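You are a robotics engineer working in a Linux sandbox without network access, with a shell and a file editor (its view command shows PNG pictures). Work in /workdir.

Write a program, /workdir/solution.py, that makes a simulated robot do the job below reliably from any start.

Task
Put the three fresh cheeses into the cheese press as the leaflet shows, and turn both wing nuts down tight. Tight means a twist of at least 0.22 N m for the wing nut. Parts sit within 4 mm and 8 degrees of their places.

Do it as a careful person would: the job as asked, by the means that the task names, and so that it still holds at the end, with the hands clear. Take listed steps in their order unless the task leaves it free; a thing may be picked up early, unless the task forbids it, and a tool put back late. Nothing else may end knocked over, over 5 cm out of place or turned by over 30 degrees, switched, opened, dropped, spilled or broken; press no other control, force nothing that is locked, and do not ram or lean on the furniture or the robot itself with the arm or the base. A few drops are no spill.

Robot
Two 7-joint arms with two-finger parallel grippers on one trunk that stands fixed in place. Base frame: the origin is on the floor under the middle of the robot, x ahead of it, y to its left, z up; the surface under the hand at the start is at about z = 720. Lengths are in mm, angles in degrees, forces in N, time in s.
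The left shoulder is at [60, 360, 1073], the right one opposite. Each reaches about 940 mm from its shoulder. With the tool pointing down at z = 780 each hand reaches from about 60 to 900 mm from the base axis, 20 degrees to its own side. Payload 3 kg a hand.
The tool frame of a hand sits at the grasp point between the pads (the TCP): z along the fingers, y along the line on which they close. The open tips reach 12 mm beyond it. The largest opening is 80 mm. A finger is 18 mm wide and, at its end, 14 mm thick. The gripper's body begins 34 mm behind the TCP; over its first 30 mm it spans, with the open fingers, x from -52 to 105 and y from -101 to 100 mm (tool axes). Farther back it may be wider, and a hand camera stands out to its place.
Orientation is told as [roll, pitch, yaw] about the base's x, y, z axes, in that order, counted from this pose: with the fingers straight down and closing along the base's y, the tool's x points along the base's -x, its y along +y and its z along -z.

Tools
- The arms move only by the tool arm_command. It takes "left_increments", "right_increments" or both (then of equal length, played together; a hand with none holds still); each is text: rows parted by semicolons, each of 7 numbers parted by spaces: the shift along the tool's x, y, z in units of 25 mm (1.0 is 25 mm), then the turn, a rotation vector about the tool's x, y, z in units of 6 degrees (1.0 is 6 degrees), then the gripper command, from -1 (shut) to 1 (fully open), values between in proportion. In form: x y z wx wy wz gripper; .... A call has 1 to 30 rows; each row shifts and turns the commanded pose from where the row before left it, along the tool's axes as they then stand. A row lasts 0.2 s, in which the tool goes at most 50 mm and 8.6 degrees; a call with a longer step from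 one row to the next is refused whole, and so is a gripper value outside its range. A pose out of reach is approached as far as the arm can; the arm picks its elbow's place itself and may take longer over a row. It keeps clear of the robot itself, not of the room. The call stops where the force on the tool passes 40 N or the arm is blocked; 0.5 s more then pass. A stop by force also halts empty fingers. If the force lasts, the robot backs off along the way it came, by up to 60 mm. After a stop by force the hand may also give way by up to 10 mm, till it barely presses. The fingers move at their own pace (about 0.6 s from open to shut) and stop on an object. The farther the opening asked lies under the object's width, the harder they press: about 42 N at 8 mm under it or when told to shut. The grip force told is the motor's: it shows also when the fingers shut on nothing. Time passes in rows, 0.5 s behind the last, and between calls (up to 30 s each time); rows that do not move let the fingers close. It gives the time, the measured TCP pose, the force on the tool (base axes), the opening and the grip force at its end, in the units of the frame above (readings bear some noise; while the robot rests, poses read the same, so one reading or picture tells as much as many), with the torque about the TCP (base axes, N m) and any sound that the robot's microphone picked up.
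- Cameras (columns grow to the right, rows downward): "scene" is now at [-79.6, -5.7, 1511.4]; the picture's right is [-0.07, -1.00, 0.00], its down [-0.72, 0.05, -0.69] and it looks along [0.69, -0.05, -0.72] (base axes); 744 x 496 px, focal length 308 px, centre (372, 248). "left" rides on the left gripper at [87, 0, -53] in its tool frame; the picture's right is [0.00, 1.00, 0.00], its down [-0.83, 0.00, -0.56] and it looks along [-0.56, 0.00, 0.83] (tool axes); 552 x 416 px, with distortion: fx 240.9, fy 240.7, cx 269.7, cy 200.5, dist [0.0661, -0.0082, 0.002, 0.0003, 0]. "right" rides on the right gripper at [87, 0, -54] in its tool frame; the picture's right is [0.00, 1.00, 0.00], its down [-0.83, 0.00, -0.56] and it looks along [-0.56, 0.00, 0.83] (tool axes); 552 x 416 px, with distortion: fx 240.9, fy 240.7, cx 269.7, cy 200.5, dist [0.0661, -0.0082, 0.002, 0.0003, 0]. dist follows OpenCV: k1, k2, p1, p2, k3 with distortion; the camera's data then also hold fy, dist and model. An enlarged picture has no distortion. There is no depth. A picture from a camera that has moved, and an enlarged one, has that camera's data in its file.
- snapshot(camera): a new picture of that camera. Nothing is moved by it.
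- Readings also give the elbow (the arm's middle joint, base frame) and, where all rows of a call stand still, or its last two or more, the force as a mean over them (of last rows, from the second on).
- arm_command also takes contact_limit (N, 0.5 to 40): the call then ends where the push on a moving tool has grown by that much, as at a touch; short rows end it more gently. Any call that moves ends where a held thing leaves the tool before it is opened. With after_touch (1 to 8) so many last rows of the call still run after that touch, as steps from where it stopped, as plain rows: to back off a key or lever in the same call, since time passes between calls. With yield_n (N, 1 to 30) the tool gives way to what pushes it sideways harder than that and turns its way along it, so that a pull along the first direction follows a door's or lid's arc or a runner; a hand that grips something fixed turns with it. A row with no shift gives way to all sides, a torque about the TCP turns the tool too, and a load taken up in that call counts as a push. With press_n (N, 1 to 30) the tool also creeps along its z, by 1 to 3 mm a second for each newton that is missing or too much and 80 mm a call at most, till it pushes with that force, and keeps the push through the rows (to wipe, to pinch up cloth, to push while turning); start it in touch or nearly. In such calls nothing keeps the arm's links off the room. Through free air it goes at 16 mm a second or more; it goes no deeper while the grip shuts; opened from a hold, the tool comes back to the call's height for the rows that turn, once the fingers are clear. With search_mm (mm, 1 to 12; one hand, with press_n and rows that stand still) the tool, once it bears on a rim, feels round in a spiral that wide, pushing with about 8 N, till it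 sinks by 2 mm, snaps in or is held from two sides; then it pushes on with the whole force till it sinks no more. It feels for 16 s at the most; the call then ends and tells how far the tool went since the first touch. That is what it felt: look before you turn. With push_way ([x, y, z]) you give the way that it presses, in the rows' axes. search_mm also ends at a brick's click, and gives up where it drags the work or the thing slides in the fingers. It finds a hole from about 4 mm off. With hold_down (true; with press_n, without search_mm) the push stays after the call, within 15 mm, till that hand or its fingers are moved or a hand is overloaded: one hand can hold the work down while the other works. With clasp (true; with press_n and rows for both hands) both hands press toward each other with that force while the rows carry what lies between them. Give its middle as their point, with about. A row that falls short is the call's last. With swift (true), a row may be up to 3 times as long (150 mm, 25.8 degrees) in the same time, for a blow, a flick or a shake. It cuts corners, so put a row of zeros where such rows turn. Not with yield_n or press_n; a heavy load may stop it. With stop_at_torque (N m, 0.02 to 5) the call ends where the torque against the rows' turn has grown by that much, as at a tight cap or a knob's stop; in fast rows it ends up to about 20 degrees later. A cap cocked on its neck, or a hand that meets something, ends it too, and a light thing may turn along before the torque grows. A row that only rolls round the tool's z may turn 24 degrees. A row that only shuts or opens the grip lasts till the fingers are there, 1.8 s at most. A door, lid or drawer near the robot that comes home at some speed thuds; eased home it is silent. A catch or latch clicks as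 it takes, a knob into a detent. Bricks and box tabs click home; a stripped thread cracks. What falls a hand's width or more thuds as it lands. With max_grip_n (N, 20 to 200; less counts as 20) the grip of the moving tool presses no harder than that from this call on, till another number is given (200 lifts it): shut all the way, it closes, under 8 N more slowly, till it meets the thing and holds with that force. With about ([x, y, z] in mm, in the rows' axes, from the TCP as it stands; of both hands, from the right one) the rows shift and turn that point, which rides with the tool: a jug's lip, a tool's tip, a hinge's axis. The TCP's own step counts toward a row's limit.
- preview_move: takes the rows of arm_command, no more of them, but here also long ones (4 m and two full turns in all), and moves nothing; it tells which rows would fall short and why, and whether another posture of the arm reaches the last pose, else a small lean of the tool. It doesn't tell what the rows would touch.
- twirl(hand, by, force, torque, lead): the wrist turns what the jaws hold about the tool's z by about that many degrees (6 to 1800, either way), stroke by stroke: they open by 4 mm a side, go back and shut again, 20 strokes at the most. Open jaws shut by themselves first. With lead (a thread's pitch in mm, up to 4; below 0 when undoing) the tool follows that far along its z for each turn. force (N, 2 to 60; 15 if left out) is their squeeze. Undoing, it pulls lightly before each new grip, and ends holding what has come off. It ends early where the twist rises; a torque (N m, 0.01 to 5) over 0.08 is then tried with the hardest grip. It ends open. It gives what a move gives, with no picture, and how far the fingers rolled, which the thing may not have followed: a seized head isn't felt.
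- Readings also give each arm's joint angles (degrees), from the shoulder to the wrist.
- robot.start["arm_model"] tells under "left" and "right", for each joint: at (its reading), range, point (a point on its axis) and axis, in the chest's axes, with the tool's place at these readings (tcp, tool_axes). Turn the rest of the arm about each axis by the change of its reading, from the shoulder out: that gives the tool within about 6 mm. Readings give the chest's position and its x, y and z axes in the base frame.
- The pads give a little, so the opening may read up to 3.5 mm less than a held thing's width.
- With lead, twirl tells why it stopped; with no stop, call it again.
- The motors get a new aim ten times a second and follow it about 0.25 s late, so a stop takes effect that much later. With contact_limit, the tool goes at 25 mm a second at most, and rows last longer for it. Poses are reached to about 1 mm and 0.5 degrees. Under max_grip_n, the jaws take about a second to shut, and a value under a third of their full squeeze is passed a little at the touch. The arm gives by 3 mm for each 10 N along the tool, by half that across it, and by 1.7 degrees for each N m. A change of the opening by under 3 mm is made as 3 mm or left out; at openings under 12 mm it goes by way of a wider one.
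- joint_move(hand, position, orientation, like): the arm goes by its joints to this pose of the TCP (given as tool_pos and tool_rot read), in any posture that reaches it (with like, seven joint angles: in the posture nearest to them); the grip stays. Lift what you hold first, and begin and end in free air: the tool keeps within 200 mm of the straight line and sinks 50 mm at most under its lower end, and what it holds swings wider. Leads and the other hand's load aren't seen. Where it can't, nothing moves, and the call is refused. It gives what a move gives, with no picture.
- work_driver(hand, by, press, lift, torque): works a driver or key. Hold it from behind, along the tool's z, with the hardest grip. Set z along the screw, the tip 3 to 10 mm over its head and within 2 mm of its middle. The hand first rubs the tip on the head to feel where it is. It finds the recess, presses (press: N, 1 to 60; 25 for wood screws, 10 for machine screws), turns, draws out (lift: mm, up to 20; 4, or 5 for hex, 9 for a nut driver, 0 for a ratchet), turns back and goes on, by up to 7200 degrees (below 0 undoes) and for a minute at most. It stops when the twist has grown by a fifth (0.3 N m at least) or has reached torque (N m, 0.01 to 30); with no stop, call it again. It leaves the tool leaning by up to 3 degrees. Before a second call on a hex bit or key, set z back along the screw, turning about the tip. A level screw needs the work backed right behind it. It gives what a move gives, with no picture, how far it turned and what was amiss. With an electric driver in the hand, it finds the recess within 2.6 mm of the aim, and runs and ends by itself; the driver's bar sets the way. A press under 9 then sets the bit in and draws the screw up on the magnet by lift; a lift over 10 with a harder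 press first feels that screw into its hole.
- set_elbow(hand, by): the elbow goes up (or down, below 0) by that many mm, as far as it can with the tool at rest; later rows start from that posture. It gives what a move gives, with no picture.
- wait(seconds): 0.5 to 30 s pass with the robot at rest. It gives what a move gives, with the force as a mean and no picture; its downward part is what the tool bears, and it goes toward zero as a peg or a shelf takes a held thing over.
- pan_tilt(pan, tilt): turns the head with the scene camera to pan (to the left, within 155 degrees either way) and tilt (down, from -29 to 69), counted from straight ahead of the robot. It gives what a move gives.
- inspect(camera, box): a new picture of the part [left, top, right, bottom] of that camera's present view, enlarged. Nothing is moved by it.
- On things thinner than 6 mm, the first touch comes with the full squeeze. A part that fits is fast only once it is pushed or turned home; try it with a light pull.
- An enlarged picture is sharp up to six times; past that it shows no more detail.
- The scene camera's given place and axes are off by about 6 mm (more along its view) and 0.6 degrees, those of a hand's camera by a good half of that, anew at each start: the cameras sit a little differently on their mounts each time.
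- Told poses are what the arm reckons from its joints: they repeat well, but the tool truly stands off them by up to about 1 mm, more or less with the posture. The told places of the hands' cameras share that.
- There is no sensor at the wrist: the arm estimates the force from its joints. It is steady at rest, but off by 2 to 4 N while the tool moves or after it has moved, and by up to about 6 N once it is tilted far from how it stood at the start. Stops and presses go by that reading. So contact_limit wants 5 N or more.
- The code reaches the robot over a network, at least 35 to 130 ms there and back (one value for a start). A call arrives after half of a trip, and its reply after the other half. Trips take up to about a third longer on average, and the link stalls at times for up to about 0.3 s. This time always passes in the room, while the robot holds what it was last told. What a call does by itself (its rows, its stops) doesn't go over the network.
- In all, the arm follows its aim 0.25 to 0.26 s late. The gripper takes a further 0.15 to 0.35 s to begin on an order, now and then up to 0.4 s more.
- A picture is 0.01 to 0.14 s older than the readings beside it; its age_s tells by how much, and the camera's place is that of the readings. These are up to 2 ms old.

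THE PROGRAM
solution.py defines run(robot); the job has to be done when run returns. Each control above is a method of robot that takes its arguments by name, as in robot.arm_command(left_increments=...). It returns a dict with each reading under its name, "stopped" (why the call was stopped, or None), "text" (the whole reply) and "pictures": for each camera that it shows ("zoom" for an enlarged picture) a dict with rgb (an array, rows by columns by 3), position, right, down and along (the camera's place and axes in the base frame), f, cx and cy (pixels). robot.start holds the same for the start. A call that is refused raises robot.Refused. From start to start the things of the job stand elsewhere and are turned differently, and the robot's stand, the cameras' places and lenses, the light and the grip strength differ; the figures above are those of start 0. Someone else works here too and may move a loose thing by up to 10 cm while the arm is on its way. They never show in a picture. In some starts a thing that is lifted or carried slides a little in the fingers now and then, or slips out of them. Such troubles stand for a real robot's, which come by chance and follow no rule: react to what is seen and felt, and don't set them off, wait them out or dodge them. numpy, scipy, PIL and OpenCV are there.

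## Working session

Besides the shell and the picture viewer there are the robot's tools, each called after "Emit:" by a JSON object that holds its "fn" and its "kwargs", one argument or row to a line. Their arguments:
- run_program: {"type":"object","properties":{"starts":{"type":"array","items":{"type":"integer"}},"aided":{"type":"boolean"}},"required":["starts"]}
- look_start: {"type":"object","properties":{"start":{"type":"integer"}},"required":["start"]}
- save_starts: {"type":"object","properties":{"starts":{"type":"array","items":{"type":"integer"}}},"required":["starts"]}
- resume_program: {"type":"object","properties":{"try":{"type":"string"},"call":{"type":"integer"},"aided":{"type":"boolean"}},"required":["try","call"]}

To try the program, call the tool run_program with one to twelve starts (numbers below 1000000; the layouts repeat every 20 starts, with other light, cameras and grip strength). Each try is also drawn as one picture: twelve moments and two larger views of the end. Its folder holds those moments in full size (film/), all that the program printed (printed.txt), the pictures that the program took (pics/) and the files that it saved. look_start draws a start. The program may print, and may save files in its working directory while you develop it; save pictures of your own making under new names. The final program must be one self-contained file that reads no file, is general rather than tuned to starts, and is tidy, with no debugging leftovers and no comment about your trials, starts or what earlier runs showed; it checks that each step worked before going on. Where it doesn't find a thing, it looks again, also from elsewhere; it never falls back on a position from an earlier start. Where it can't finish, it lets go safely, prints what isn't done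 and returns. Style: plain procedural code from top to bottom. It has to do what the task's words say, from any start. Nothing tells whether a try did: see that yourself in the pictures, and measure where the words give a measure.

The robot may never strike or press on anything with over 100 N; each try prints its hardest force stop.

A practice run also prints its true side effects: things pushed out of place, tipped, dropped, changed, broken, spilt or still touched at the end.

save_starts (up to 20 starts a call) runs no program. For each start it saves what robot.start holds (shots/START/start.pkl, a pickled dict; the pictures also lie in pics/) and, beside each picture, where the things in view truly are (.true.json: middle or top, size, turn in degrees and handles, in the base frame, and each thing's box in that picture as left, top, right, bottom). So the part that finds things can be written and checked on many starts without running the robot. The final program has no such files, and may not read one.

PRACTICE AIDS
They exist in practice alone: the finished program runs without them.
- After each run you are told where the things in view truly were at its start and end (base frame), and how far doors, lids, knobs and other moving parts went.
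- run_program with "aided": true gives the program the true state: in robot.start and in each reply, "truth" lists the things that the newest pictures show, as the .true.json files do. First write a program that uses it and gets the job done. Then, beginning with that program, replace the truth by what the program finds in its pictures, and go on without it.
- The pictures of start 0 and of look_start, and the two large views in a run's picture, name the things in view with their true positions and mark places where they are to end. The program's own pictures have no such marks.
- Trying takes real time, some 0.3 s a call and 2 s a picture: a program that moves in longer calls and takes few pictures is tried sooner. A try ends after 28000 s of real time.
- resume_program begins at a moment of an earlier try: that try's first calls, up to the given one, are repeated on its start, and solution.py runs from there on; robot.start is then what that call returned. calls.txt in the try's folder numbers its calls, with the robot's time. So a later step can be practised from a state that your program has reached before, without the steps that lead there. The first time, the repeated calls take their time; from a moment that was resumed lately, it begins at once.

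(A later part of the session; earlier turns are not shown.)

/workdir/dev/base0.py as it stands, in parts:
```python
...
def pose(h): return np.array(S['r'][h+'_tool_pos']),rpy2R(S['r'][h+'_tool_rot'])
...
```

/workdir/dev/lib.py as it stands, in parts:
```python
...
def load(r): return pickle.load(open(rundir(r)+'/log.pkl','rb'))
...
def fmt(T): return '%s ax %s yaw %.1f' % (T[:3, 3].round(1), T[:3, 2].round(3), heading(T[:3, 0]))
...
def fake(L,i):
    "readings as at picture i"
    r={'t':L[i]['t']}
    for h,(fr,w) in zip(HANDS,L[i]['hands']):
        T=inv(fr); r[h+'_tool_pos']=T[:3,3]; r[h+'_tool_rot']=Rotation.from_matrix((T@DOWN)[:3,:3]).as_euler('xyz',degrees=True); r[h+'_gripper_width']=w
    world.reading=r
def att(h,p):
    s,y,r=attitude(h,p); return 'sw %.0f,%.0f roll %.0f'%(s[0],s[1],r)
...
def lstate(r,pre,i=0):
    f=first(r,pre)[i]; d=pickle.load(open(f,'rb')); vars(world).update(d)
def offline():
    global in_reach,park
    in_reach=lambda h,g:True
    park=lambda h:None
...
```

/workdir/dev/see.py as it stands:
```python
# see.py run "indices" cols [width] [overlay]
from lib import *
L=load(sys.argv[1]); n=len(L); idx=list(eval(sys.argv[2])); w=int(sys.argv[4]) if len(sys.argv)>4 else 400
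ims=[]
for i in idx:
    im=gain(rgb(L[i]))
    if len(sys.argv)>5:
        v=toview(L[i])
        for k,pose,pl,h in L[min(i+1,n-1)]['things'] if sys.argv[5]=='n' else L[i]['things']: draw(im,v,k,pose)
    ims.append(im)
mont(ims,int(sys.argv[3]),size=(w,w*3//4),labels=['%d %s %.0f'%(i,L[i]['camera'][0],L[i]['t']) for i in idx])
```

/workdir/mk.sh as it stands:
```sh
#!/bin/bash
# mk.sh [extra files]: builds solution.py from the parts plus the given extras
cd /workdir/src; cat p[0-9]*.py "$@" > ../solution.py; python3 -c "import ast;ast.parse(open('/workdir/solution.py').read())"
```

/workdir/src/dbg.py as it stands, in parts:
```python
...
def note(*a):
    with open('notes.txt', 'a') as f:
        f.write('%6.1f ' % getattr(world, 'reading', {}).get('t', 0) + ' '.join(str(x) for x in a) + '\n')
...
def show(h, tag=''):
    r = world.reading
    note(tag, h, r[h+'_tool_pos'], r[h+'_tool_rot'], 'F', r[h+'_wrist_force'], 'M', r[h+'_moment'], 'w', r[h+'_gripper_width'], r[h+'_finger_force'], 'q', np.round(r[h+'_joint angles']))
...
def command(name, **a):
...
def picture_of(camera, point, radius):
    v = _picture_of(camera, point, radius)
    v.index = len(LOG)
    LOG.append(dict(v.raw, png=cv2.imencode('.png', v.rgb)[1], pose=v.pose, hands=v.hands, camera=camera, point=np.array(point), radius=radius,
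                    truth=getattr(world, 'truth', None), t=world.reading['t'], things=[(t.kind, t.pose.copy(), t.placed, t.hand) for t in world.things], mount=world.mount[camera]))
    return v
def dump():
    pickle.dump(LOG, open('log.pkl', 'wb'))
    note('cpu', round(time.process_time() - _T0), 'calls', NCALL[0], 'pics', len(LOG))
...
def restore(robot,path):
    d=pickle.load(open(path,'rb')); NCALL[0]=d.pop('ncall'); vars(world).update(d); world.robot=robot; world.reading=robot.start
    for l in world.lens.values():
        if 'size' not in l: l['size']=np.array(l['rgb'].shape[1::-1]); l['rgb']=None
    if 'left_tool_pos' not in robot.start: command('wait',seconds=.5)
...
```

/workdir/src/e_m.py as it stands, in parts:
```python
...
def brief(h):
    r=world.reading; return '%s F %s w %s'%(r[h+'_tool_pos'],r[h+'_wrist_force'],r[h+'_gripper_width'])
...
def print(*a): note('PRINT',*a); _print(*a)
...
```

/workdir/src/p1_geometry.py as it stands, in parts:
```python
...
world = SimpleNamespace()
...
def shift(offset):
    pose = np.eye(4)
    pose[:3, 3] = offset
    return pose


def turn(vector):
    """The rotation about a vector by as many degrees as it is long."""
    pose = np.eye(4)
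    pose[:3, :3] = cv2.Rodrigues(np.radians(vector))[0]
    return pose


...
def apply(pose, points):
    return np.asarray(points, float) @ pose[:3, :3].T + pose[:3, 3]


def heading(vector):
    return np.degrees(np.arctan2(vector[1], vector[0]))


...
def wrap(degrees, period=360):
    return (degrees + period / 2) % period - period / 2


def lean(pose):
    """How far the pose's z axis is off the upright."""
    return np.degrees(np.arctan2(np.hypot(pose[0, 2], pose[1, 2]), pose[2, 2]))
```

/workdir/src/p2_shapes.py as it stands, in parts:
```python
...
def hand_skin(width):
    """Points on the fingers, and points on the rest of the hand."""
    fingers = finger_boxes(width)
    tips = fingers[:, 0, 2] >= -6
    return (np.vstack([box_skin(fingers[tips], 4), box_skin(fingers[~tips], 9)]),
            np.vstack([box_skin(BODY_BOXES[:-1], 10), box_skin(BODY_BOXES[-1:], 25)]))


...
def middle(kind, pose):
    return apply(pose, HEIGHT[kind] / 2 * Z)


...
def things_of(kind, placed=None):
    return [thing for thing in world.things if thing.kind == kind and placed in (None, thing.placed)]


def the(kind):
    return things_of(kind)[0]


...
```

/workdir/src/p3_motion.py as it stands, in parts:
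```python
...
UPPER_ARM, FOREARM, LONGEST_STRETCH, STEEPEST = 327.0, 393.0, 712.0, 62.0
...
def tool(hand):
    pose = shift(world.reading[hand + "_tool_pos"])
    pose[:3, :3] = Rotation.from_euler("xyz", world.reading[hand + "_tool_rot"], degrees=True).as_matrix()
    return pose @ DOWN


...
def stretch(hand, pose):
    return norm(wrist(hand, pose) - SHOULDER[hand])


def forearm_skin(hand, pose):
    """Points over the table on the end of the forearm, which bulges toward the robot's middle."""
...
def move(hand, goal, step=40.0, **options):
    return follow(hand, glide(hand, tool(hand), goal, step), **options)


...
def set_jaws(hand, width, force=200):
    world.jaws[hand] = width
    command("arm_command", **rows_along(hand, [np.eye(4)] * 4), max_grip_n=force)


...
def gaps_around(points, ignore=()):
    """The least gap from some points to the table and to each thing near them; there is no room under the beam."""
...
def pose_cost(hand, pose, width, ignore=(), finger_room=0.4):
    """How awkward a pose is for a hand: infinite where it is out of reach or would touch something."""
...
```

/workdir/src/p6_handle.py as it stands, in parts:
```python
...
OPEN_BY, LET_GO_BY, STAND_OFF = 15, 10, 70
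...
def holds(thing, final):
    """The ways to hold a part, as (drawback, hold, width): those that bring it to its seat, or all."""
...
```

```bash
cd /workdir; cat src/e_t.py; cat src/e_n.py; ls runs/039_start60/*.pkl | head -30
```

```text
def run(robot):
    begin(robot)
    for h in HANDS: park(h)
    out=[]
    for h in HANDS:
        s=SIDE[h]
        for x,y,z in ((600,-30,900),(800,400,900),(740,100,930)):
            for sx,sy in ((0,0),(35,0),(55,0),(30,-30),(0,-55),(-30,-30),(-55,0),(-35,0),(0,30)):
                g=shift((x,y*s,z+30*(y==100)*(abs(sx)>30)))@turn(np.array([sx*s,sy,0.]))@DOWN
                if stretch(h,g)>LONGEST_STRETCH: continue
                try: travel(h,g)
                except Trouble as t: note('fail',h,fmt(g))
                command('wait',seconds=.7)
                out.append((h,tool(h),world.reading[h+'_joint angles'],world.reading[h+'_elbow'],(sx*s,sy)))
                if (x,sx) in ((800,35),(800,-35),(800,0)) and sy==0:
                    r=command('snapshot',camera='scene')
            park(h)
    pickle.dump((out,robot.start['arm_model']),open('post.pkl','wb'))
def run(robot):
    begin(robot); get_ready(); find_parts(); save('parts')
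    for i,y in enumerate(RODS):
        for k in range(5):
            try:
                if k: recover(k)
                hand=fetch('nut',place_for('nut',y)); nut=load_of(hand)
                note('GOT NUT',terr('nut',nut.pose)); set_aside(hand); nut.placed=True; break
            except Trouble as t: print(t)
    dump(); note('real %.0f'%(time.time()-_W0))
runs/039_start60/clear_beam_away__63.pkl
runs/039_start60/draw_bed_near__88.pkl
runs/039_start60/log.pkl
runs/039_start60/put_in_beam_397.pkl
runs/039_start60/put_in_cheese_-78.0_215.pkl
runs/039_start60/put_in_cheese_0.0_276.pkl
runs/039_start60/put_in_cheese_78.0_247.pkl
runs/039_start60/put_in_follower_-78.0_309.pkl
runs/039_start60/put_in_follower_0.0_368.pkl
runs/039_start60/put_in_follower_78.0_339.pkl
runs/039_start60/put_in_mould_-78.0_111.pkl
runs/039_start60/put_in_mould_0.0_180.pkl
runs/039_start60/put_in_mould_78.0_140.pkl
runs/039_start60/put_in_mould_78.0_151.pkl
runs/039_start60/recover_1_145.pkl
runs/039_start60/recover_1_470.pkl
runs/039_start60/recover_2_531.pkl
runs/039_start60/recover_3_592.pkl
runs/039_start60/recover_4_668.pkl
runs/039_start60/recover_5_729.pkl
runs/039_start60/recover_6_790.pkl
runs/039_start60/recover_7_868.pkl
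runs/039_start60/recover_8_929.pkl
runs/039_start60/recover_9_990.pkl
runs/039_start60/start_nut_-128.0_435.pkl
```

```bash
cd /workdir; cat > src/e_t.py <<'E'
def run(robot):
    restore(robot,'/workdir/runs/039_start60/start_nut_-128.0_435.pkl')
    h='right'; world.jaws[h]=0
    def pic():
        r=command('snapshot',camera=h); show(h); note(r['text'][-200:].replace('\n',' '))
        note([ (t['centre'],t.get('tilt')) for t in r.get('truth',[]) if 'nut' in t['name']])
        picture_of(h,apply(tool(h),(0,0,10)),70)
    pic()
    set_jaws(h,23.3); pic()
    command('wait',seconds=.5)
    for i in range(3):
        move(h,shift(20*Z)@tool(h),12); pic()
    dump()
E
./mk.sh dbg.py e_t.py
```

```text
(no output)
```

Emit:
{"fn": "resume_program", "kwargs": {
  "try": "039_start60",
  "call": 461,
  "aided": true
}}

```text
start 60: the program ran to its end; ended at 662 s after 15 calls; force stops 0; side effects: press nut is still touched; picture: runs/040_start60/film.png
truly, at the start (base frame, mm): press bed middle [801.0, -42.0, 802.0], turned 88.0 degrees; cheese mould middle [678.0, 165.0, 761.0], turned -90.0 degrees; fresh cheese middle [718.0, -280.0, 752.0], turned -79.0 degrees; wooden follower middle [753.0, 192.0, 751.0], turned -100.0 degrees; cheese mould middle [678.0, 255.0, 761.0], turned -90.0 degrees; fresh cheese middle [817.0, -484.0, 746.0], turned 15.0 degrees; wooden follower middle [831.0, 253.0, 751.0], turned -169.0 degrees; cheese mould middle [612.0, 408.0, 756.0], turned 75.0 degrees; fresh cheese middle [791.0, -363.0, 750.0], turned -157.0 degrees; wooden follower middle [757.0, 399.0, 747.0], turned 70.0 degrees; press beam middle [663.0, -45.0, 751.0], turned -90.0 degrees; wing nut middle [615.0, -334.0, 729.0],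 turned -179.0 degrees; wing nut middle [674.0, -477.0, 731.0], turned -177.0 degrees; draining board middle [735.0, -45.0, 731.0], turned -90.0 degrees
truly, at the end (base frame, mm): press bed middle [788.0, -42.0, 802.0], turned 90.0 degrees; cheese mould middle [789.0, -119.0, 787.0], turned 175.0 degrees; fresh cheese middle [790.0, -120.0, 780.0], turned -7.0 degrees; wooden follower middle [788.0, 35.0, 821.0], turned -150.0 degrees; cheese mould middle [788.0, 35.0, 787.0], turned -170.0 degrees; wooden follower middle [790.0, -42.0, 821.0], turned 160.0 degrees; cheese mould middle [789.0, -42.0, 787.0], turned 11.0 degrees; wooden follower middle [790.0, -119.0, 821.0], turned -8.0 degrees; press beam middle [788.0, -41.0, 851.0], turned -90.0 degrees; wing nut middle [614.0, -334.0, 729.0], turned -179.0 degrees; wing nut middle [577.0, -8.0, 790.0], turned -90.0 degrees; draining board middle [735.0, -45.0, 731.0], turned -90.0 degrees
```

```bash
cd /workdir; cut -c1-250 runs/040_start60/notes.txt; cd dev; python3 see.py 040_start60 "[0,1,2,3,4]" 3 500
```

```text
 656.0  right [586.2, -8.2, 741.8] [2.3, -0.1, 91.5] F [0.2, 1.4, -0.5] M [-0.14, -0.05, -0.01] w 13.3 33.3 q [ 35.  45.  -1. 104.   4.  33. -61.]
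 656.0 taken
 656.0 [([614.0, -334.0, 729.0], 90), ([582.0, -9.0, 730.0], 89)]
 657.7  right [586.0, -8.2, 741.6] [2.3, -0.1, 91.5] F [0.2, 1.4, -0.6] M [-0.16, -0.04, -0.02] w 23.5 0.0 q [ 35.  45.  -1. 104.   4.  33. -61.]
 657.7 taken
 657.7 [([614.0, -334.0, 729.0], 90), ([577.0, -9.0, 730.0], 88)]
 659.9  right [585.9, -7.6, 761.9] [2.3, -0.1, 91.5] F [0.7, 1.6, -1.8] M [-0.2, -0.01, 0.02] w 23.5 0.1 q [ 35.  43.  -1. 105.   4.  35. -61.]
 659.9 taken
 659.9 [([614.0, -334.0, 729.0], 90), ([577.0, -8.0, 750.0], 88)]
 661.0  right [585.4, -7.9, 781.2] [2.4, -0.1, 91.5] F [-0.5, -0.3, -2.1] M [0.07, -0.06, 0.01] w 23.5 0.1 q [ 35.  40.  -1. 106.   4.  36. -61.]
 661.0 taken
 661.0 [([614.0, -334.0, 729.0], 90), ([577.0, -8.0, 769.0], 88)]
 662.2  right [585.5, -7.8, 801.7] [2.3, -0.1, 91.5] F [-0.7, 0.7, -0.6] M [0.0, -0.16, 0.13] w 23.5 0.1 q [ 35.  38.  -1. 106.   4.  38. -60.]
 662.2 taken
 662.2 [([614.0, -334.0, 729.0], 90), ([577.0, -8.0, 790.0], 88)]
 662.2 cpu 1 calls 450 pics 5
```

View /workdir/a.png

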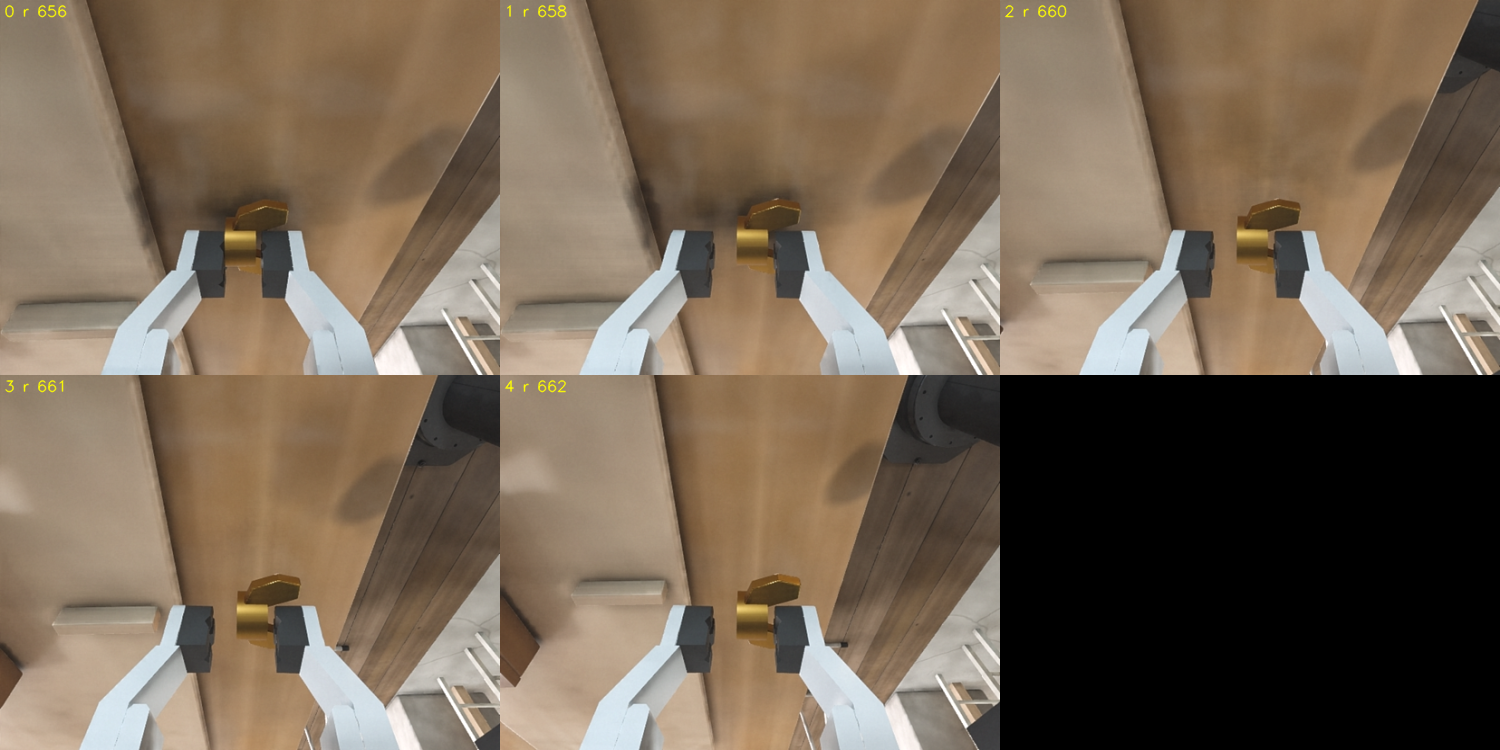

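```bash
cd /workdir; cat > src/e_t.py <<'E'
def run(robot):
    restore(robot,'/workdir/runs/039_start60/start_nut_-128.0_435.pkl')
    h='right'; world.jaws[h]=0
    def pic(tag):
        r=command('snapshot',camera=h); note(tag,brief(h),[ (t['centre'],t.get('tilt')) for t in r.get('truth',[]) if 'nut' in t['name']][1:])
    pic('start'); T=tool(h)
    set_jaws(h,23.3); 
    move(h,shift(10*Z)@tool(h),12); pic('up')
    for i in range(3):
        command('wait',seconds=8); pic('wait')
    set_jaws(h,80); pic('wide')
    set_jaws(h,30); pic('narrow')
    move(h,shift(-3*Z)@T,2.5,contact_limit=8); pic('down')
    move(h,tool(h)@shift(8*Y*np.sign(-tool(h)[0,1])),2.5); pic('side')
    move(h,shift(10*Z)@tool(h),12); pic('up')
    dump()
E
./mk.sh dbg.py e_t.py
```

```text
(no output)
```

Emit:
{"fn": "resume_program", "kwargs": {
  "try": "039_start60",
  "call": 461,
  "aided": true
}}

```text
start 60: the program crashed; ended at 656 s after 1 calls; force stops 0; side effects: press nut is still touched; picture: runs/041_start60/film.png
truly, at the start (base frame, mm): press bed middle [801.0, -42.0, 802.0], turned 88.0 degrees; cheese mould middle [678.0, 165.0, 761.0], turned -90.0 degrees; fresh cheese middle [718.0, -280.0, 752.0], turned -79.0 degrees; wooden follower middle [753.0, 192.0, 751.0], turned -100.0 degrees; cheese mould middle [678.0, 255.0, 761.0], turned -90.0 degrees; fresh cheese middle [817.0, -484.0, 746.0], turned 15.0 degrees; wooden follower middle [831.0, 253.0, 751.0], turned -169.0 degrees; cheese mould middle [612.0, 408.0, 756.0], turned 75.0 degrees; fresh cheese middle [791.0, -363.0, 750.0], turned -157.0 degrees; wooden follower middle [757.0, 399.0, 747.0], turned 70.0 degrees; press beam middle [663.0, -45.0, 751.0], turned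 -90.0 degrees; wing nut middle [615.0, -334.0, 729.0], turned -179.0 degrees; wing nut middle [674.0, -477.0, 731.0], turned -177.0 degrees; draining board middle [735.0, -45.0, 731.0], turned -90.0 degrees
truly, at the end (base frame, mm): press bed middle [788.0, -42.0, 802.0], turned 90.0 degrees; wooden follower middle [788.0, 35.0, 821.0], turned -150.0 degrees; cheese mould middle [788.0, 35.0, 787.0], turned -170.0 degrees; cheese mould middle [789.0, -42.0, 787.0], turned 11.0 degrees; press beam middle [788.0, -41.0, 851.0], turned -90.0 degrees; wing nut middle [614.0, -334.0, 729.0], turned -179.0 degrees; wing nut middle [582.0, -9.0, 730.0], turned -90.0 degrees; draining board middle [735.0, -45.0, 731.0], turned -90.0 degrees
Traceback (most recent call last):
  File "solution.py", line 1925, in run
    pic('start'); T=tool(h)
    ~~~^^^^^^^^^
  File "solution.py", line 1924, in pic
    r=command('snapshot',camera=h); note(tag,brief(h),[ (t['centre'],t.get('tilt')) for t in r.get('truth',[]) if 'nut' in t['name']][1:])
                                             ^^^^^
NameError: name 'brief' is not defined
```

```bash
cd /workdir; cut -c1-250 runs/041_start60/notes.txt
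```

```text
cut: runs/041_start60/notes.txt: No such file or directory
```

```bash
cd /workdir; sed -i "s/note(tag,brief(h),/note(tag,world.reading[h+'_tool_pos'],world.reading[h+'_wrist_force'],/" src/e_t.py; ./mk.sh dbg.py e_t.py
```

```text
(no output)
```

Emit:
{"fn": "resume_program", "kwargs": {
  "try": "039_start60",
  "call": 461,
  "aided": true
}}

```text
start 60: the program ran to its end; ended at 692 s after 20 calls; force stops 0; side effects: none; picture: runs/042_start60/film.png
truly, at the start (base frame, mm): press bed middle [801.0, -42.0, 802.0], turned 88.0 degrees; cheese mould middle [678.0, 165.0, 761.0], turned -90.0 degrees; fresh cheese middle [718.0, -280.0, 752.0], turned -79.0 degrees; wooden follower middle [753.0, 192.0, 751.0], turned -100.0 degrees; cheese mould middle [678.0, 255.0, 761.0], turned -90.0 degrees; fresh cheese middle [817.0, -484.0, 746.0], turned 15.0 degrees; wooden follower middle [831.0, 253.0, 751.0], turned -169.0 degrees; cheese mould middle [612.0, 408.0, 756.0], turned 75.0 degrees; fresh cheese middle [791.0, -363.0, 750.0], turned -157.0 degrees; wooden follower middle [757.0, 399.0, 747.0], turned 70.0 degrees; press beam middle [663.0, -45.0, 751.0], turned -90.0 degrees; wing nut middle [615.0, -334.0, 729.0], turned -179.0 degrees; wing nut middle [674.0, -477.0, 731.0], turned -177.0 degrees; draining board middle [735.0, -45.0, 731.0], turned -90.0 degrees
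truly, at the end (base frame, mm): press bed middle [788.0, -42.0, 802.0], turned 90.0 degrees; wooden follower middle [788.0, 35.0, 821.0], turned -150.0 degrees; cheese mould middle [788.0, 35.0, 787.0], turned -170.0 degrees; cheese mould middle [789.0, -42.0, 787.0], turned 11.0 degrees; press beam middle [788.0, -41.0, 851.0], turned -90.0 degrees; wing nut middle [614.0, -334.0, 729.0], turned -179.0 degrees; wing nut middle [568.0, -9.0, 728.0], turned -90.0 degrees; draining board middle [735.0, -45.0, 731.0], turned -90.0 degrees
```

```bash
cd /workdir; cut -c1-250 runs/042_start60/notes.txt
```

```text
 656.0 start [586.2, -8.2, 741.8] [0.2, 1.4, -0.5] [([582.0, -9.0, 730.0], 89)]
 658.4 up [585.8, -7.4, 751.5] [-0.3, 1.5, -2.5] [([576.0, -8.0, 740.0], 89)]
 667.0 wait [585.8, -7.4, 751.4] [-0.2, 1.5, -2.3] [([577.0, -8.0, 740.0], 89)]
 675.7 wait [585.8, -7.4, 751.4] [-0.2, 1.6, -2.2] [([577.0, -8.0, 740.0], 89)]
 684.4 wait [585.8, -7.4, 751.4] [-0.3, 1.5, -2.2] [([577.0, -8.0, 740.0], 89)]
 686.1 wide [585.9, -7.4, 751.3] [-0.2, 1.5, -2.1] [([548.0, -9.0, 741.0], 89)]
 688.0 narrow [586.0, -7.4, 751.2] [-0.3, 1.4, -2.2] [([573.0, -8.0, 740.0], 89)]
 689.8 down [585.8, -8.2, 740.4] [-0.1, 0.9, 2.0] [([573.0, -9.0, 729.0], 91)]
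 691.4 side [577.9, -8.8, 739.8] [0.9, 1.5, -0.9] [([568.0, -9.0, 728.0], 122)]
 692.2 up [577.7, -9.2, 749.3] [-0.7, 1.1, -0.9] [([568.0, -9.0, 728.0], 122)]
 692.2 cpu 0 calls 455 pics 0
```

```bash
cd /workdir/dev; python3 see.py 039_start71 "[103,104,105,106]" 2 600; cat > u18.py <<'E'
exec(open('/workdir/dev/lib.py').read())
offline()
L=load('039*start71'); lstate('039*start71','recover',1); fake(L,105)
for t in world.things: print(t.kind,t.placed,fmt(t.pose))
nut=min(things_of('nut'),key=lambda p:lean(p.pose)); print(fmt(nut.pose),apply(inv(the('board').pose),middle('nut',nut.pose)), wrap(heading(nut.pose[2,:3])-90,180))
for dr,hold,w in holds(nut,False):
    for sp in (hold,hold@turn(180*Z)):
        p=nut.pose@sp
        f,b=(apply(p,s) for s in hand_skin(round(w+OPEN_BY)))
        fg,bg,ag=gaps_around(f,[nut]).min(),gaps_around(b).min(),gaps_around(forearm_skin('right',p)).min()
        if fg>-1.5: print(w,hold[:3,3].round(),round(180-lean(hold)),att('right',p),'f %.1f b %.1f a %.1f reach %.0f'%(fg,bg,ag,LONGEST_STRETCH-stretch('right',p)),pose_cost('right',p,w+OPEN_BY,[nut]))
E
OMP_NUM_THREADS=1 python3 u18.py | head -80
```

```text
bed False [761.4 -58.5 730. ] ax [-0. -0.  1.] yaw 0.5
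beam True [761.4 -58.5 842. ] ax [-0. -0.  1.] yaw 0.5
board False [711.4 -59.4 720. ] ax [-0.  0.  1.] yaw 0.6
leaflet False [1052.9 -151.6  720. ] ax [0. 0. 1.] yaw 12.4
mould True [759.8  19.1 756. ] ax [-0. -0.  1.] yaw -89.4
mould True [761.2 -55.4 756. ] ax [-0. -0.  1.] yaw -59.5
mould True [ 761.9 -134.5  756. ] ax [-0. -0.  1.] yaw -29.4
cheese True [760.6  19.6 760. ] ax [-0. -0.  1.] yaw 30.6
cheese True [761.5 -57.4 760. ] ax [-0. -0.  1.] yaw 0.6
cheese True [ 762.6 -136.2  760. ] ax [-0. -0.  1.] yaw 105.5
follower True [ 761.9 -134.5  800. ] ax [-0. -0.  1.] yaw 15.5
follower True [761.2 -55.4 800. ] ax [-0. -0.  1.] yaw -44.4
follower True [759.8  19.1 800. ] ax [-0. -0.  1.] yaw 60.9
nut False [ 839.5 -295.2  728.3] ax [-0.43  0.9   0.03] yaw -154.1
nut False [ 722.9 -469.9  736.9] ax [-0.64 -0.77 -0.03] yaw -39.1
[ 839.5 -295.2  728.3] ax [-0.43  0.9   0.03] yaw -154.1 [ 121.18 -227.05    8.66] -20.387753999004545
11 [ 5. 14.  1.] 106 sw 16,8 roll 155 f 3.8 b 19.7 a 73.8 reach -18 inf
11 [ 5. 14.  1.] 106 sw 16,8 roll -25 f 3.8 b 19.7 a 73.8 reach -18 inf
11 [ 5. 15.  3.] 98 sw 9,4 roll 155 f 4.5 b 9.7 a 43.1 reach -5 inf
11 [ 5. 15.  3.] 98 sw 9,4 roll -25 f 4.5 b 9.7 a 43.1 reach -5 inf
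11 [ 5. 15.  6.] 90 sw 1,1 roll 155 f 2.7 b 1.9 a 11.0 reach 6 inf
11 [ 5. 15.  6.] 90 sw 1,1 roll -25 f 2.7 b 1.9 a 11.0 reach 6 inf
11 [ 5. 15.  8.] 82 sw -6,-2 roll 155 f -0.7 b -6.7 a 10.6 reach 15 inf
11 [ 5. 15.  8.] 82 sw -6,-2 roll -25 f -0.7 b -6.7 a 10.6 reach 15 inf
11 [ 2. 14.  1.] 106 sw 12,17 roll 154 f 1.8 b 20.3 a 82.3 reach -53 inf
11 [ 2. 14.  1.] 106 sw 12,17 roll -26 f 1.8 b 20.3 a 82.3 reach -53 inf
11 [ 3. 14.  3.] 98 sw 4,14 roll 155 f 4.6 b 13.4 a 58.2 reach -41 inf
11 [ 3. 14.  3.] 98 sw 4,14 roll -25 f 4.6 b 13.4 a 58.2 reach -41 inf
11 [ 3. 14.  6.] 90 sw -3,10 roll 155 f 2.2 b 7.0 a 34.4 reach -30 inf
11 [ 3. 14.  6.] 90 sw -3,10 roll -25 f 2.2 b 7.0 a 34.4 reach -30 inf
11 [ 3. 14.  8.] 82 sw -10,7 roll 156 f -1.5 b 1.5 a 14.5 reach -20 inf
11 [ 3. 14.  8.] 82 sw -10,7 roll -24 f -1.5 b 1.5 a 14.5 reach -20 inf
11 [ 0. 13.  2.] 106 sw 8,26 roll 153 f -0.0 b 15.3 a 87.5 reach -89 inf
11 [ 0. 13.  2.] 106 sw 8,26 roll -27 f -0.0 b 15.3 a 87.5 reach -89 inf
11 [ 0. 13.  4.] 98 sw 0,23 roll 154 f 3.5 b 22.5 a 71.2 reach -78 inf
11 [ 0. 13.  4.] 98 sw 0,23 roll -26 f 3.5 b 22.5 a 71.2 reach -78 inf
11 [ 0. 14.  6.] 90 sw -7,19 roll 155 f 1.4 b 12.8 a 45.7 reach -68 inf
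11 [ 0. 14.  6.] 90 sw -7,19 roll -25 f 1.4 b 12.8 a 45.7 reach -68 inf
11 [-2. 14.  1.] 106 sw 4,35 roll 151 f 0.4 b 2.4 a 90.4 reach -128 inf
11 [-2. 14.  1.] 106 sw 4,35 roll -29 f 0.4 b 11.9 a 90.4 reach -128 inf
11 [-3. 14.  3.] 98 sw -4,32 roll 153 f 3.6 b 6.0 a 74.9 reach -118 inf
11 [-3. 14.  3.] 98 sw -4,32 roll -27 f 3.6 b 25.1 a 74.9 reach -118 inf
11 [-3. 14.  6.] 90 sw -12,28 roll 155 f 2.6 b 8.6 a 52.6 reach -107 inf
11 [-3. 14.  6.] 90 sw -12,28 roll -25 f 2.6 b 13.0 a 52.6 reach -107 inf
11 [-3. 14.  8.] 82 sw -19,24 roll 157 f -0.7 b -0.9 a 30.7 reach -96 inf
11 [-3. 14.  8.] 82 sw -19,24 roll -23 f -0.7 b -0.9 a 30.7 reach -96 inf
11 [-5. 14.  1.] 106 sw 0,44 roll 150 f 0.9 b -18.1 a 83.0 reach -166 inf
11 [-5. 14.  1.] 106 sw 0,44 roll -30 f 0.9 b 8.1 a 83.0 reach -166 inf
11 [-5. 15.  3.] 98 sw -8,41 roll 153 f 3.7 b -14.9 a 75.1 reach -157 inf
11 [-5. 15.  3.] 98 sw -8,41 roll -27 f 3.7 b 17.3 a 75.1 reach -157 inf
11 [-5. 15.  6.] 90 sw -16,37 roll 155 f 3.6 b -12.5 a 54.9 reach -147 inf
11 [-5. 15.  6.] 90 sw -16,37 roll -25 f 3.6 b 15.1 a 54.9 reach -147 inf
11 [-5. 15.  8.] 82 sw -24,33 roll 158 f 0.6 b -13.4 a 29.3 reach -135 inf
11 [-5. 15.  8.] 82 sw -24,33 roll -22 f 0.6 b 1.9 a 29.3 reach -135 inf
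```

View /workdir/a.png

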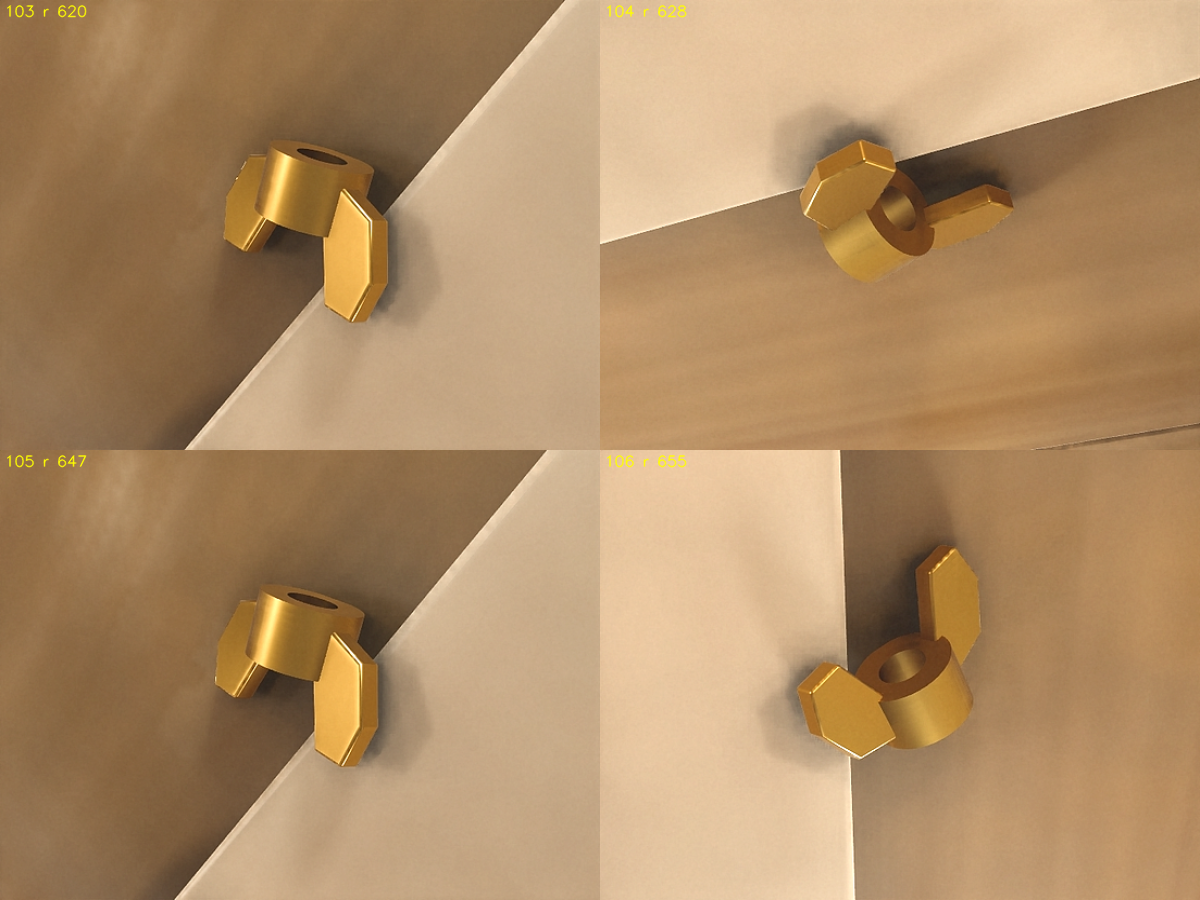

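```bash
cd /workdir; awk '$1>120 && $1<330' runs/039_start66/notes.txt | grep -v 'real\|SAVE' | cut -c1-200; echo; awk '$1>640 && $1<830' runs/039_start65/notes.txt | grep -v 'real\|SAVE'| cut -c1-200
```

```text
 120.7 fit_load #27 0.80 d [ 0.4 -0.5 -1.1] [-0.5  0.  -0.3] ERR [-0.1  0.4 -0.3] tilt 0.5/1
 120.7 line_up sw 1,0 roll -35
 127.0 choose ->('bed', 0) left mould at [650. 469. 731.] lean 0 hold [ 0.  0. 52.] 12 w 60 sw -6,-11 roll 5 cpu 30
 134.4 examine mould #29 0.87 d [-1.4  0.5 -0.7] [0.1 0.3 0. ] ERR [-0.4  1.6 -0. ] tilt 0.0/0
 136.0 examine mould #30 0.87 d [ 0.2 -0.3  0.1] [-0.  -0.1  0. ] ERR [-0.3  1.3  0.1] tilt 0.1/0
 145.8 grip 59.7 38.2
 147.5 fit_load #31 0.88 d [-0.2 -0.3 -0.1] [-0.2  0.1 -0. ] ERR [-0.3  0.4  0.6] tilt 0.1/0
 157.9 fit_load #32 0.87 d [0.  0.3 0.2] [0.1 0.1 0. ] ERR [-0.3  0.8 -0.3] tilt 0.2/0
 157.9 fit_base bed 0.66 d [-0.3  0.4 -0. ] [0. 0. 0.] ERR [  0.7   1.7 -56. ] tilt 0.0/0
 159.0 line_up sw -8,-9 roll 29
 161.0 fit_load #33 0.86 d [-0.3  0.3 -0.1] [-0.1 -0.   0. ] ERR [-0.6  1.7  0.3] tilt 0.3/0
 165.7 sits_right True ERR [-0.4  1.7 -0. ] tilt 0.0/0
 165.7 choose ->('bed', 0) left mould at [592. 152. 727.] lean 12 hold [ 0.  0. 52.] 12 w 60 sw 9,-5 roll 16 cpu 34
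 172.0 examine mould #35 0.89 d [-1.  -0.1 -0.3] [ 0.2 -0.   0. ] ERR [-0.   0.7  0.6] tilt 12.2/12
 173.6 examine mould #36 0.85 d [ 0.4 -0.2 -0.2] [-0.  -0.1 -0. ] ERR [0.3 0.6 0.4] tilt 12.3/12
 183.0 grip 59.3 37.9
 184.6 fit_load #37 0.81 d [0.2 0.1 0.4] [ 0.1 -0.3  0. ] ERR [-0.1  1.   0.3] tilt 12.4/12
 190.3 fit_load #38 0.83 d [0.8 0.8 0.4] [ 0.  -0.1 -0. ] ERR [0.9 1.3 0.4] tilt 0.3/0
 190.3 fit_base bed 0.81 d [0.8 0.1 0. ] [-0. -0.  0.] ERR [  1.5   1.8 -56. ] tilt 0.0/0
 194.2 line_up sw 9,-8 roll -72
 196.4 fit_load #39 0.82 d [-0.   0.6 -0.3] [-0.   0.1  0. ] ERR [1.2 2.4 0.8] tilt 0.1/0
 200.9 sits_right True ERR [0.6 2.8 0. ] tilt 0.0/0
 200.9 choose ->('bed', 0) left mould at [669. 349. 730.] lean 0 hold [ 0.  0. 52.] 0 w 60 sw -0,-0 roll -6 cpu 36
 207.7 examine mould #41 0.85 d [-1.  -0.1  0.4] [0.2 0.  0. ] ERR [-0.2  1.9  0.3] tilt 0.1/0
 209.3 examine mould #42 0.86 d [ 0.1 -0.   0. ] [ 0. -0.  0.] ERR [-0.1  1.9  0.3] tilt 0.1/0
 218.9 grip 59.7 38.3
 220.6 fit_load #43 0.86 d [ 0.2 -0.1  0.2] [-0.5  0.1 -0. ] ERR [-0.5  1.3  0.9] tilt 0.6/1
 228.1 fit_load #44 0.86 d [-0.4 -0.3  0.4] [0. 0. 0.] ERR [-0.   1.7  0.9] tilt 0.4/0
 228.1 fit_base bed 0.75 d [-1.1 -0.6 -0. ] [ 0. -0. -0.] ERR [  0.4   1.2 -56. ] tilt 0.0/0
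 231.6 fit_load #45 0.86 d [ 0.1 -0.2 -0.7] [ 0. -0.  0.] ERR [-0.7  1.3  0.7] tilt 0.3/0
 231.6 fit_base bed 0.73 d [ 0.   0.1 -0. ] [ 0. -0. -0.] ERR [  0.5   1.3 -56. ] tilt 0.0/0
 235.2 line_up sw 0,-0 roll 24
 237.2 fit_load #46 0.84 d [0.2 0.2 0.1] [-0. -0.  0.] ERR [-0.   0.8  0.7] tilt 0.4/0
 241.9 sits_right True ERR [-0.5  2.3 -0. ] tilt 0.0/0
 249.1 choose ->('mould', 0) right cheese at [ 591. -328.  726.] lean 14 hold [ 0.  0. 37.] 12 w 51 sw -8,-5 roll -4 cpu 40
 254.5 examine cheese #48 0.79 d [ 0.7 -1.6 -0. ] [-0.1 -0.7 -0. ] ERR [0.8 0.1 0.4] tilt 14.2/14
 256.1 examine cheese #49 0.78 d [ 0.  -0.1  0.2] [-0.  -0.1 -0. ] ERR [ 0.8 -0.1  0.5] tilt 14.3/14
 265.5 grip 50.7 4.4
 267.1 fit_load #50 0.72 d [ 0.5 -0.3 -0.1] [-0.2  0.1 -0. ] ERR [0.2 0.3 1.1] tilt 14.2/14
 274.7 fit_load #51 0.74 d [ 0.6  0.1 -0. ] [ 0.  -0.1  0. ] ERR [0.5 1.2 0.9] tilt 0.1/0
 274.7 fit_base mould 0.79 d [0.4 0.  0. ] [ 0. -0. -0.] ERR [ 0.   1.7 -0. ] tilt 0.0/0
 278.2 line_up sw -8,-8 roll 65
 281.6 fit_load #52 0.68 d [-0.1  0.   0.1] [ 0.1  0.1 -0. ] ERR [-0.3  1.8  0.6] tilt 0.2/0
 291.8 sits_right False ERR [-0.5  0.5  1.2] tilt 1.2/0
 291.8 PRINT put the right cheese in: the cheese does not sit right
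 301.2 choose ->('mould', 0) right cheese at [769. -30. 761.] lean 1 hold [ 0.  0. 37.] 0 w 51 sw -1,1 roll -25 cpu 43
 308.7 examine cheese #56 0.70 d [ 0.2  0.  -0.6] [ 0.2  0.2 -0. ] ERR [-0.2  0.5  0.6] tilt 1.2/0
 310.2 examine cheese #57 0.65 d [-0.1 -0.6  0.2] [ 0.3 -0.5  0. ] ERR [-0.5 -0.2  0.8] tilt 0.6/0
 323.6 PRINT put the right cheese in: the fingers have missed the cheese

 642.5   STOP arm_command stopped in row 7 (left hand): the held thing left the tool; the commanded pose is now the measured one
 642.5   SLIP left follower rows 36 from [838. 172. 785.] at [757. 175. 861.] to [748. -40. 862.] F 0.1 
 642.5 PRINT put the middle follower in: the follower has slipped out of the left hand
 655.5 find_again follower missing []
 655.5 choose []->('mould', 0) none cpu 74
 668.1 examine follower #96 0.54 d [-1.5 -2.5 -1.3] [-0.6 -0.4  0.3] ERR [-0.4  0.  -1.3] tilt 26.1/26
 668.1 choose ->('mould', 0) left follower at [817. 181. 729.] lean 26 hold [ 0.  0. 35.] 40 w 24 sw 1,-14 roll 59 cpu 75
 676.8 examine follower #98 0.77 d [-0.   0.3  0.4] [ 0.  -0.1 -0. ] ERR [-0.4  0.3 -0.9] tilt 26.0/26
 678.4 examine follower #99 0.73 d [-0.1  0.2  0.4] [ 0.  0. -0.] ERR [-0.5  0.5 -0.4] tilt 26.0/26
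 688.4 grip 23.1 32.4
 690.0 fit_load #100 0.64 d [-0.8 -0.3  0.3] [-0.4  1.2  0.2] ERR [-0.3  0.  -1.5] tilt 27.2/26
 700.2 fit_load #101 0.72 d [ 1.2  0.4 -0.6] [ 0.2 -1.3 -0. ] ERR [-0.2 -0.3 -1.1] tilt 1.1/1
 700.2 fit_base mould 0.48 d [-4.6  1.  -0. ] [0. 0. 0.] ERR [-4.1  1.4 -0. ] tilt 0.0/0
 704.0 fit_load #102 0.69 d [ 0.1  0.1 -0.1] [-0.  0. -0.] ERR [-0.1 -0.4 -2. ] tilt 0.2/0
 704.0 fit_base mould 0.50 d [-2.3  0.7  0. ] [-0. -0. -0.] ERR [-6.3  2.1 -0. ] tilt 0.0/0
 707.6 fit_load #103 0.70 d [0.  0.1 0.1] [ 0.   0.1 -0. ] ERR [-0.4  0.2 -1.3] tilt 0.4/0
 707.6 fit_base mould 0.46 d [ 1.1 -0.4  0. ] [0. 0. 0.] ERR [-5.2  1.7 -0. ] tilt 0.0/0
 708.7 line_up sw -2,-40 roll 73
 710.9   STOP arm_command stopped in row 8 (left hand): the force on the tool changed by as much as was asked; the commanded pose now li
 710.9 fit_load #104 0.70 d [ 0.4 -0.3 -0.1] [ 0.  -0.1 -0. ] ERR [ 0.6 -0.6 -1.5] tilt 0.1/0
 714.0 fit_load #105 0.69 d [-0.2  0.2  0.1] [0.  0.1 0. ] ERR [ 0.3 -0.8 -2. ] tilt 0.1/0
 714.0 fit_base mould 0.49 d [-1.6 -3.3  0. ] [ 0. -0.  0.] ERR [-6.9 -1.5 -0. ] tilt 0.0/0
 716.0 fit_load #106 0.68 d [-0.5 -0.6 -0. ] [-0.1  0.1  0. ] ERR [ 0.5  0.2 -2.1] tilt 0.1/0
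 716.0 fit_base mould 0.51 d [ 0.5 -0.3  0. ] [0. 0. 0.] ERR [-6.4 -1.8 -0. ] tilt 0.0/0
 719.7 line_up sw -2,-40 roll 73
 722.0   STOP arm_command stopped in row 9 (left hand): the force on the tool changed by as much as was asked; the commanded pose now li
 722.0 fit_load #107 0.67 d [ 0.5  0.4 -0.1] [ 0.1  0.  -0. ] ERR [ 0.5 -0.4 -1.7] tilt 0.2/0
 725.1 fit_load #108 0.68 d [-0.2 -0.2  0. ] [-0.  0.  0.] ERR [ 0.5 -0.2 -2. ] tilt 0.1/0
 725.1 fit_base mould 0.51 d [ 0.6 -0.   0. ] [0. 0. 0.] ERR [-5.9 -1.9 -0. ] tilt 0.0/0
 728.7 line_up sw -2,-40 roll 73
 731.1   STOP arm_command stopped in row 9 (left hand): the force on the tool changed by as much as was asked; the commanded pose now li
 731.1 fit_load #109 0.68 d [-0.2  0.2 -0.1] [ 0.1  0.  -0. ] ERR [-0.2 -0.1 -1.6] tilt 0.2/0
 732.7 PRINT put the middle follower in: the follower does not go down to its seat
 737.3   STOP arm_command stopped in row 11 (left hand): the held thing left the tool; the commanded pose is now the measured one
 737.3   SLIP left follower rows 11 from [740. -43. 861.] at [636.   4. 779.] to [635.   4. 779.] F 0.0 
 737.3 PRINT put the middle follower in: the follower has slipped out of the left hand
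 745.3   joint_move left [ 10. -27. -31. 150. -16.  54.  -8.] -> [-28. -23.   7. 151.   3.  52. -23.] [430.1, 499.9, 1019.7] 1.9s
 764.2 find_bed_again d [-0.1 -2.  -0. ] [-0. -0. -0.] ERR [  0.7  -0.1 -56. ] tilt 0.0/0 beyond -40
 770.5   joint_move right [-45. -25.  24. 150.  12.  54. -31.] -> [-27. -23.   7. 151.   3.  52. -23.] [429.7, -499.3, 1019.7] 1.4s
 775.2 find_again follower missing []
 782.7 choose ->('mould', 0) right follower at [618.   7. 730.] lean 1 hold [ 0.  0. 35.] 0 w 24 sw 0,1 roll -61 cpu 83
 789.4 examine follower #115 0.84 d [-0.8 -2.   1. ] [-0.2 -0.7  0. ] ERR [ 0.2 -0.1  0.6] tilt 0.1/0
 791.3 examine follower #116 0.84 d [-0. -0. -0.] [ 0.1 -0.   0. ] ERR [ 0.2 -0.2  0.6] tilt 0.2/0
 801.1 grip 22.9 33.4
 802.8 fit_load #117 0.83 d [ 0.4 -0.  -0.1] [-0.1  0.1  0. ] ERR [-0.2 -0.1  0.1] tilt 0.1/0
 806.7 fit_load #118 0.81 d [ 0.3 -0.8 -0.1] [-0.1  0.1  0. ] ERR [ 0.5 -0.4  0.3] tilt 0.2/0
 806.7 fit_base mould 0.52 d [9.4 9.5 0. ] [-0. -0. -0.] ERR [ 3.5  5.7 -0. ] tilt 0.0/0
 810.5 fit_load #119 0.81 d [-0.8  1.3 -0.6] [-0.   0.2  0. ] ERR [0.7 0.  0.9] tilt 0.3/0
 810.5 fit_base mould 0.82 d [-3.2 -5.4  0. ] [ 0.  0. -0.] ERR [ 0.3  0.3 -0. ] tilt 0.0/0
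 814.1 fit_load #120 0.85 d [ 0.6 -1.  -0.1] [-0.  -0.2 -0. ] ERR [0.1 0.2 0.1] tilt 0.2/0
 814.1 fit_base mould 0.77 d [-0.  -0.5  0. ] [ 0.  0. -0.] ERR [ 0.3 -0.2 -0. ] tilt 0.0/0
 817.7 line_up sw 0,-0 roll -27
 820.8 fit_load #121 0.69 d [-0.   0.3  0.3] [ 0.1  0.  -0. ] ERR [0.7 0.1 0.3] tilt 0.3/0
 825.3 sits_right True ERR [ 1.3 -0.2 -0. ] tilt 0.0/0
 825.3 choose ->('bed', 0) right beam at [535. -92. 720.] lean 0 hold [ -0. -47.  14.] 0 w 32 sw 0,0 roll 18 cpu 85
```

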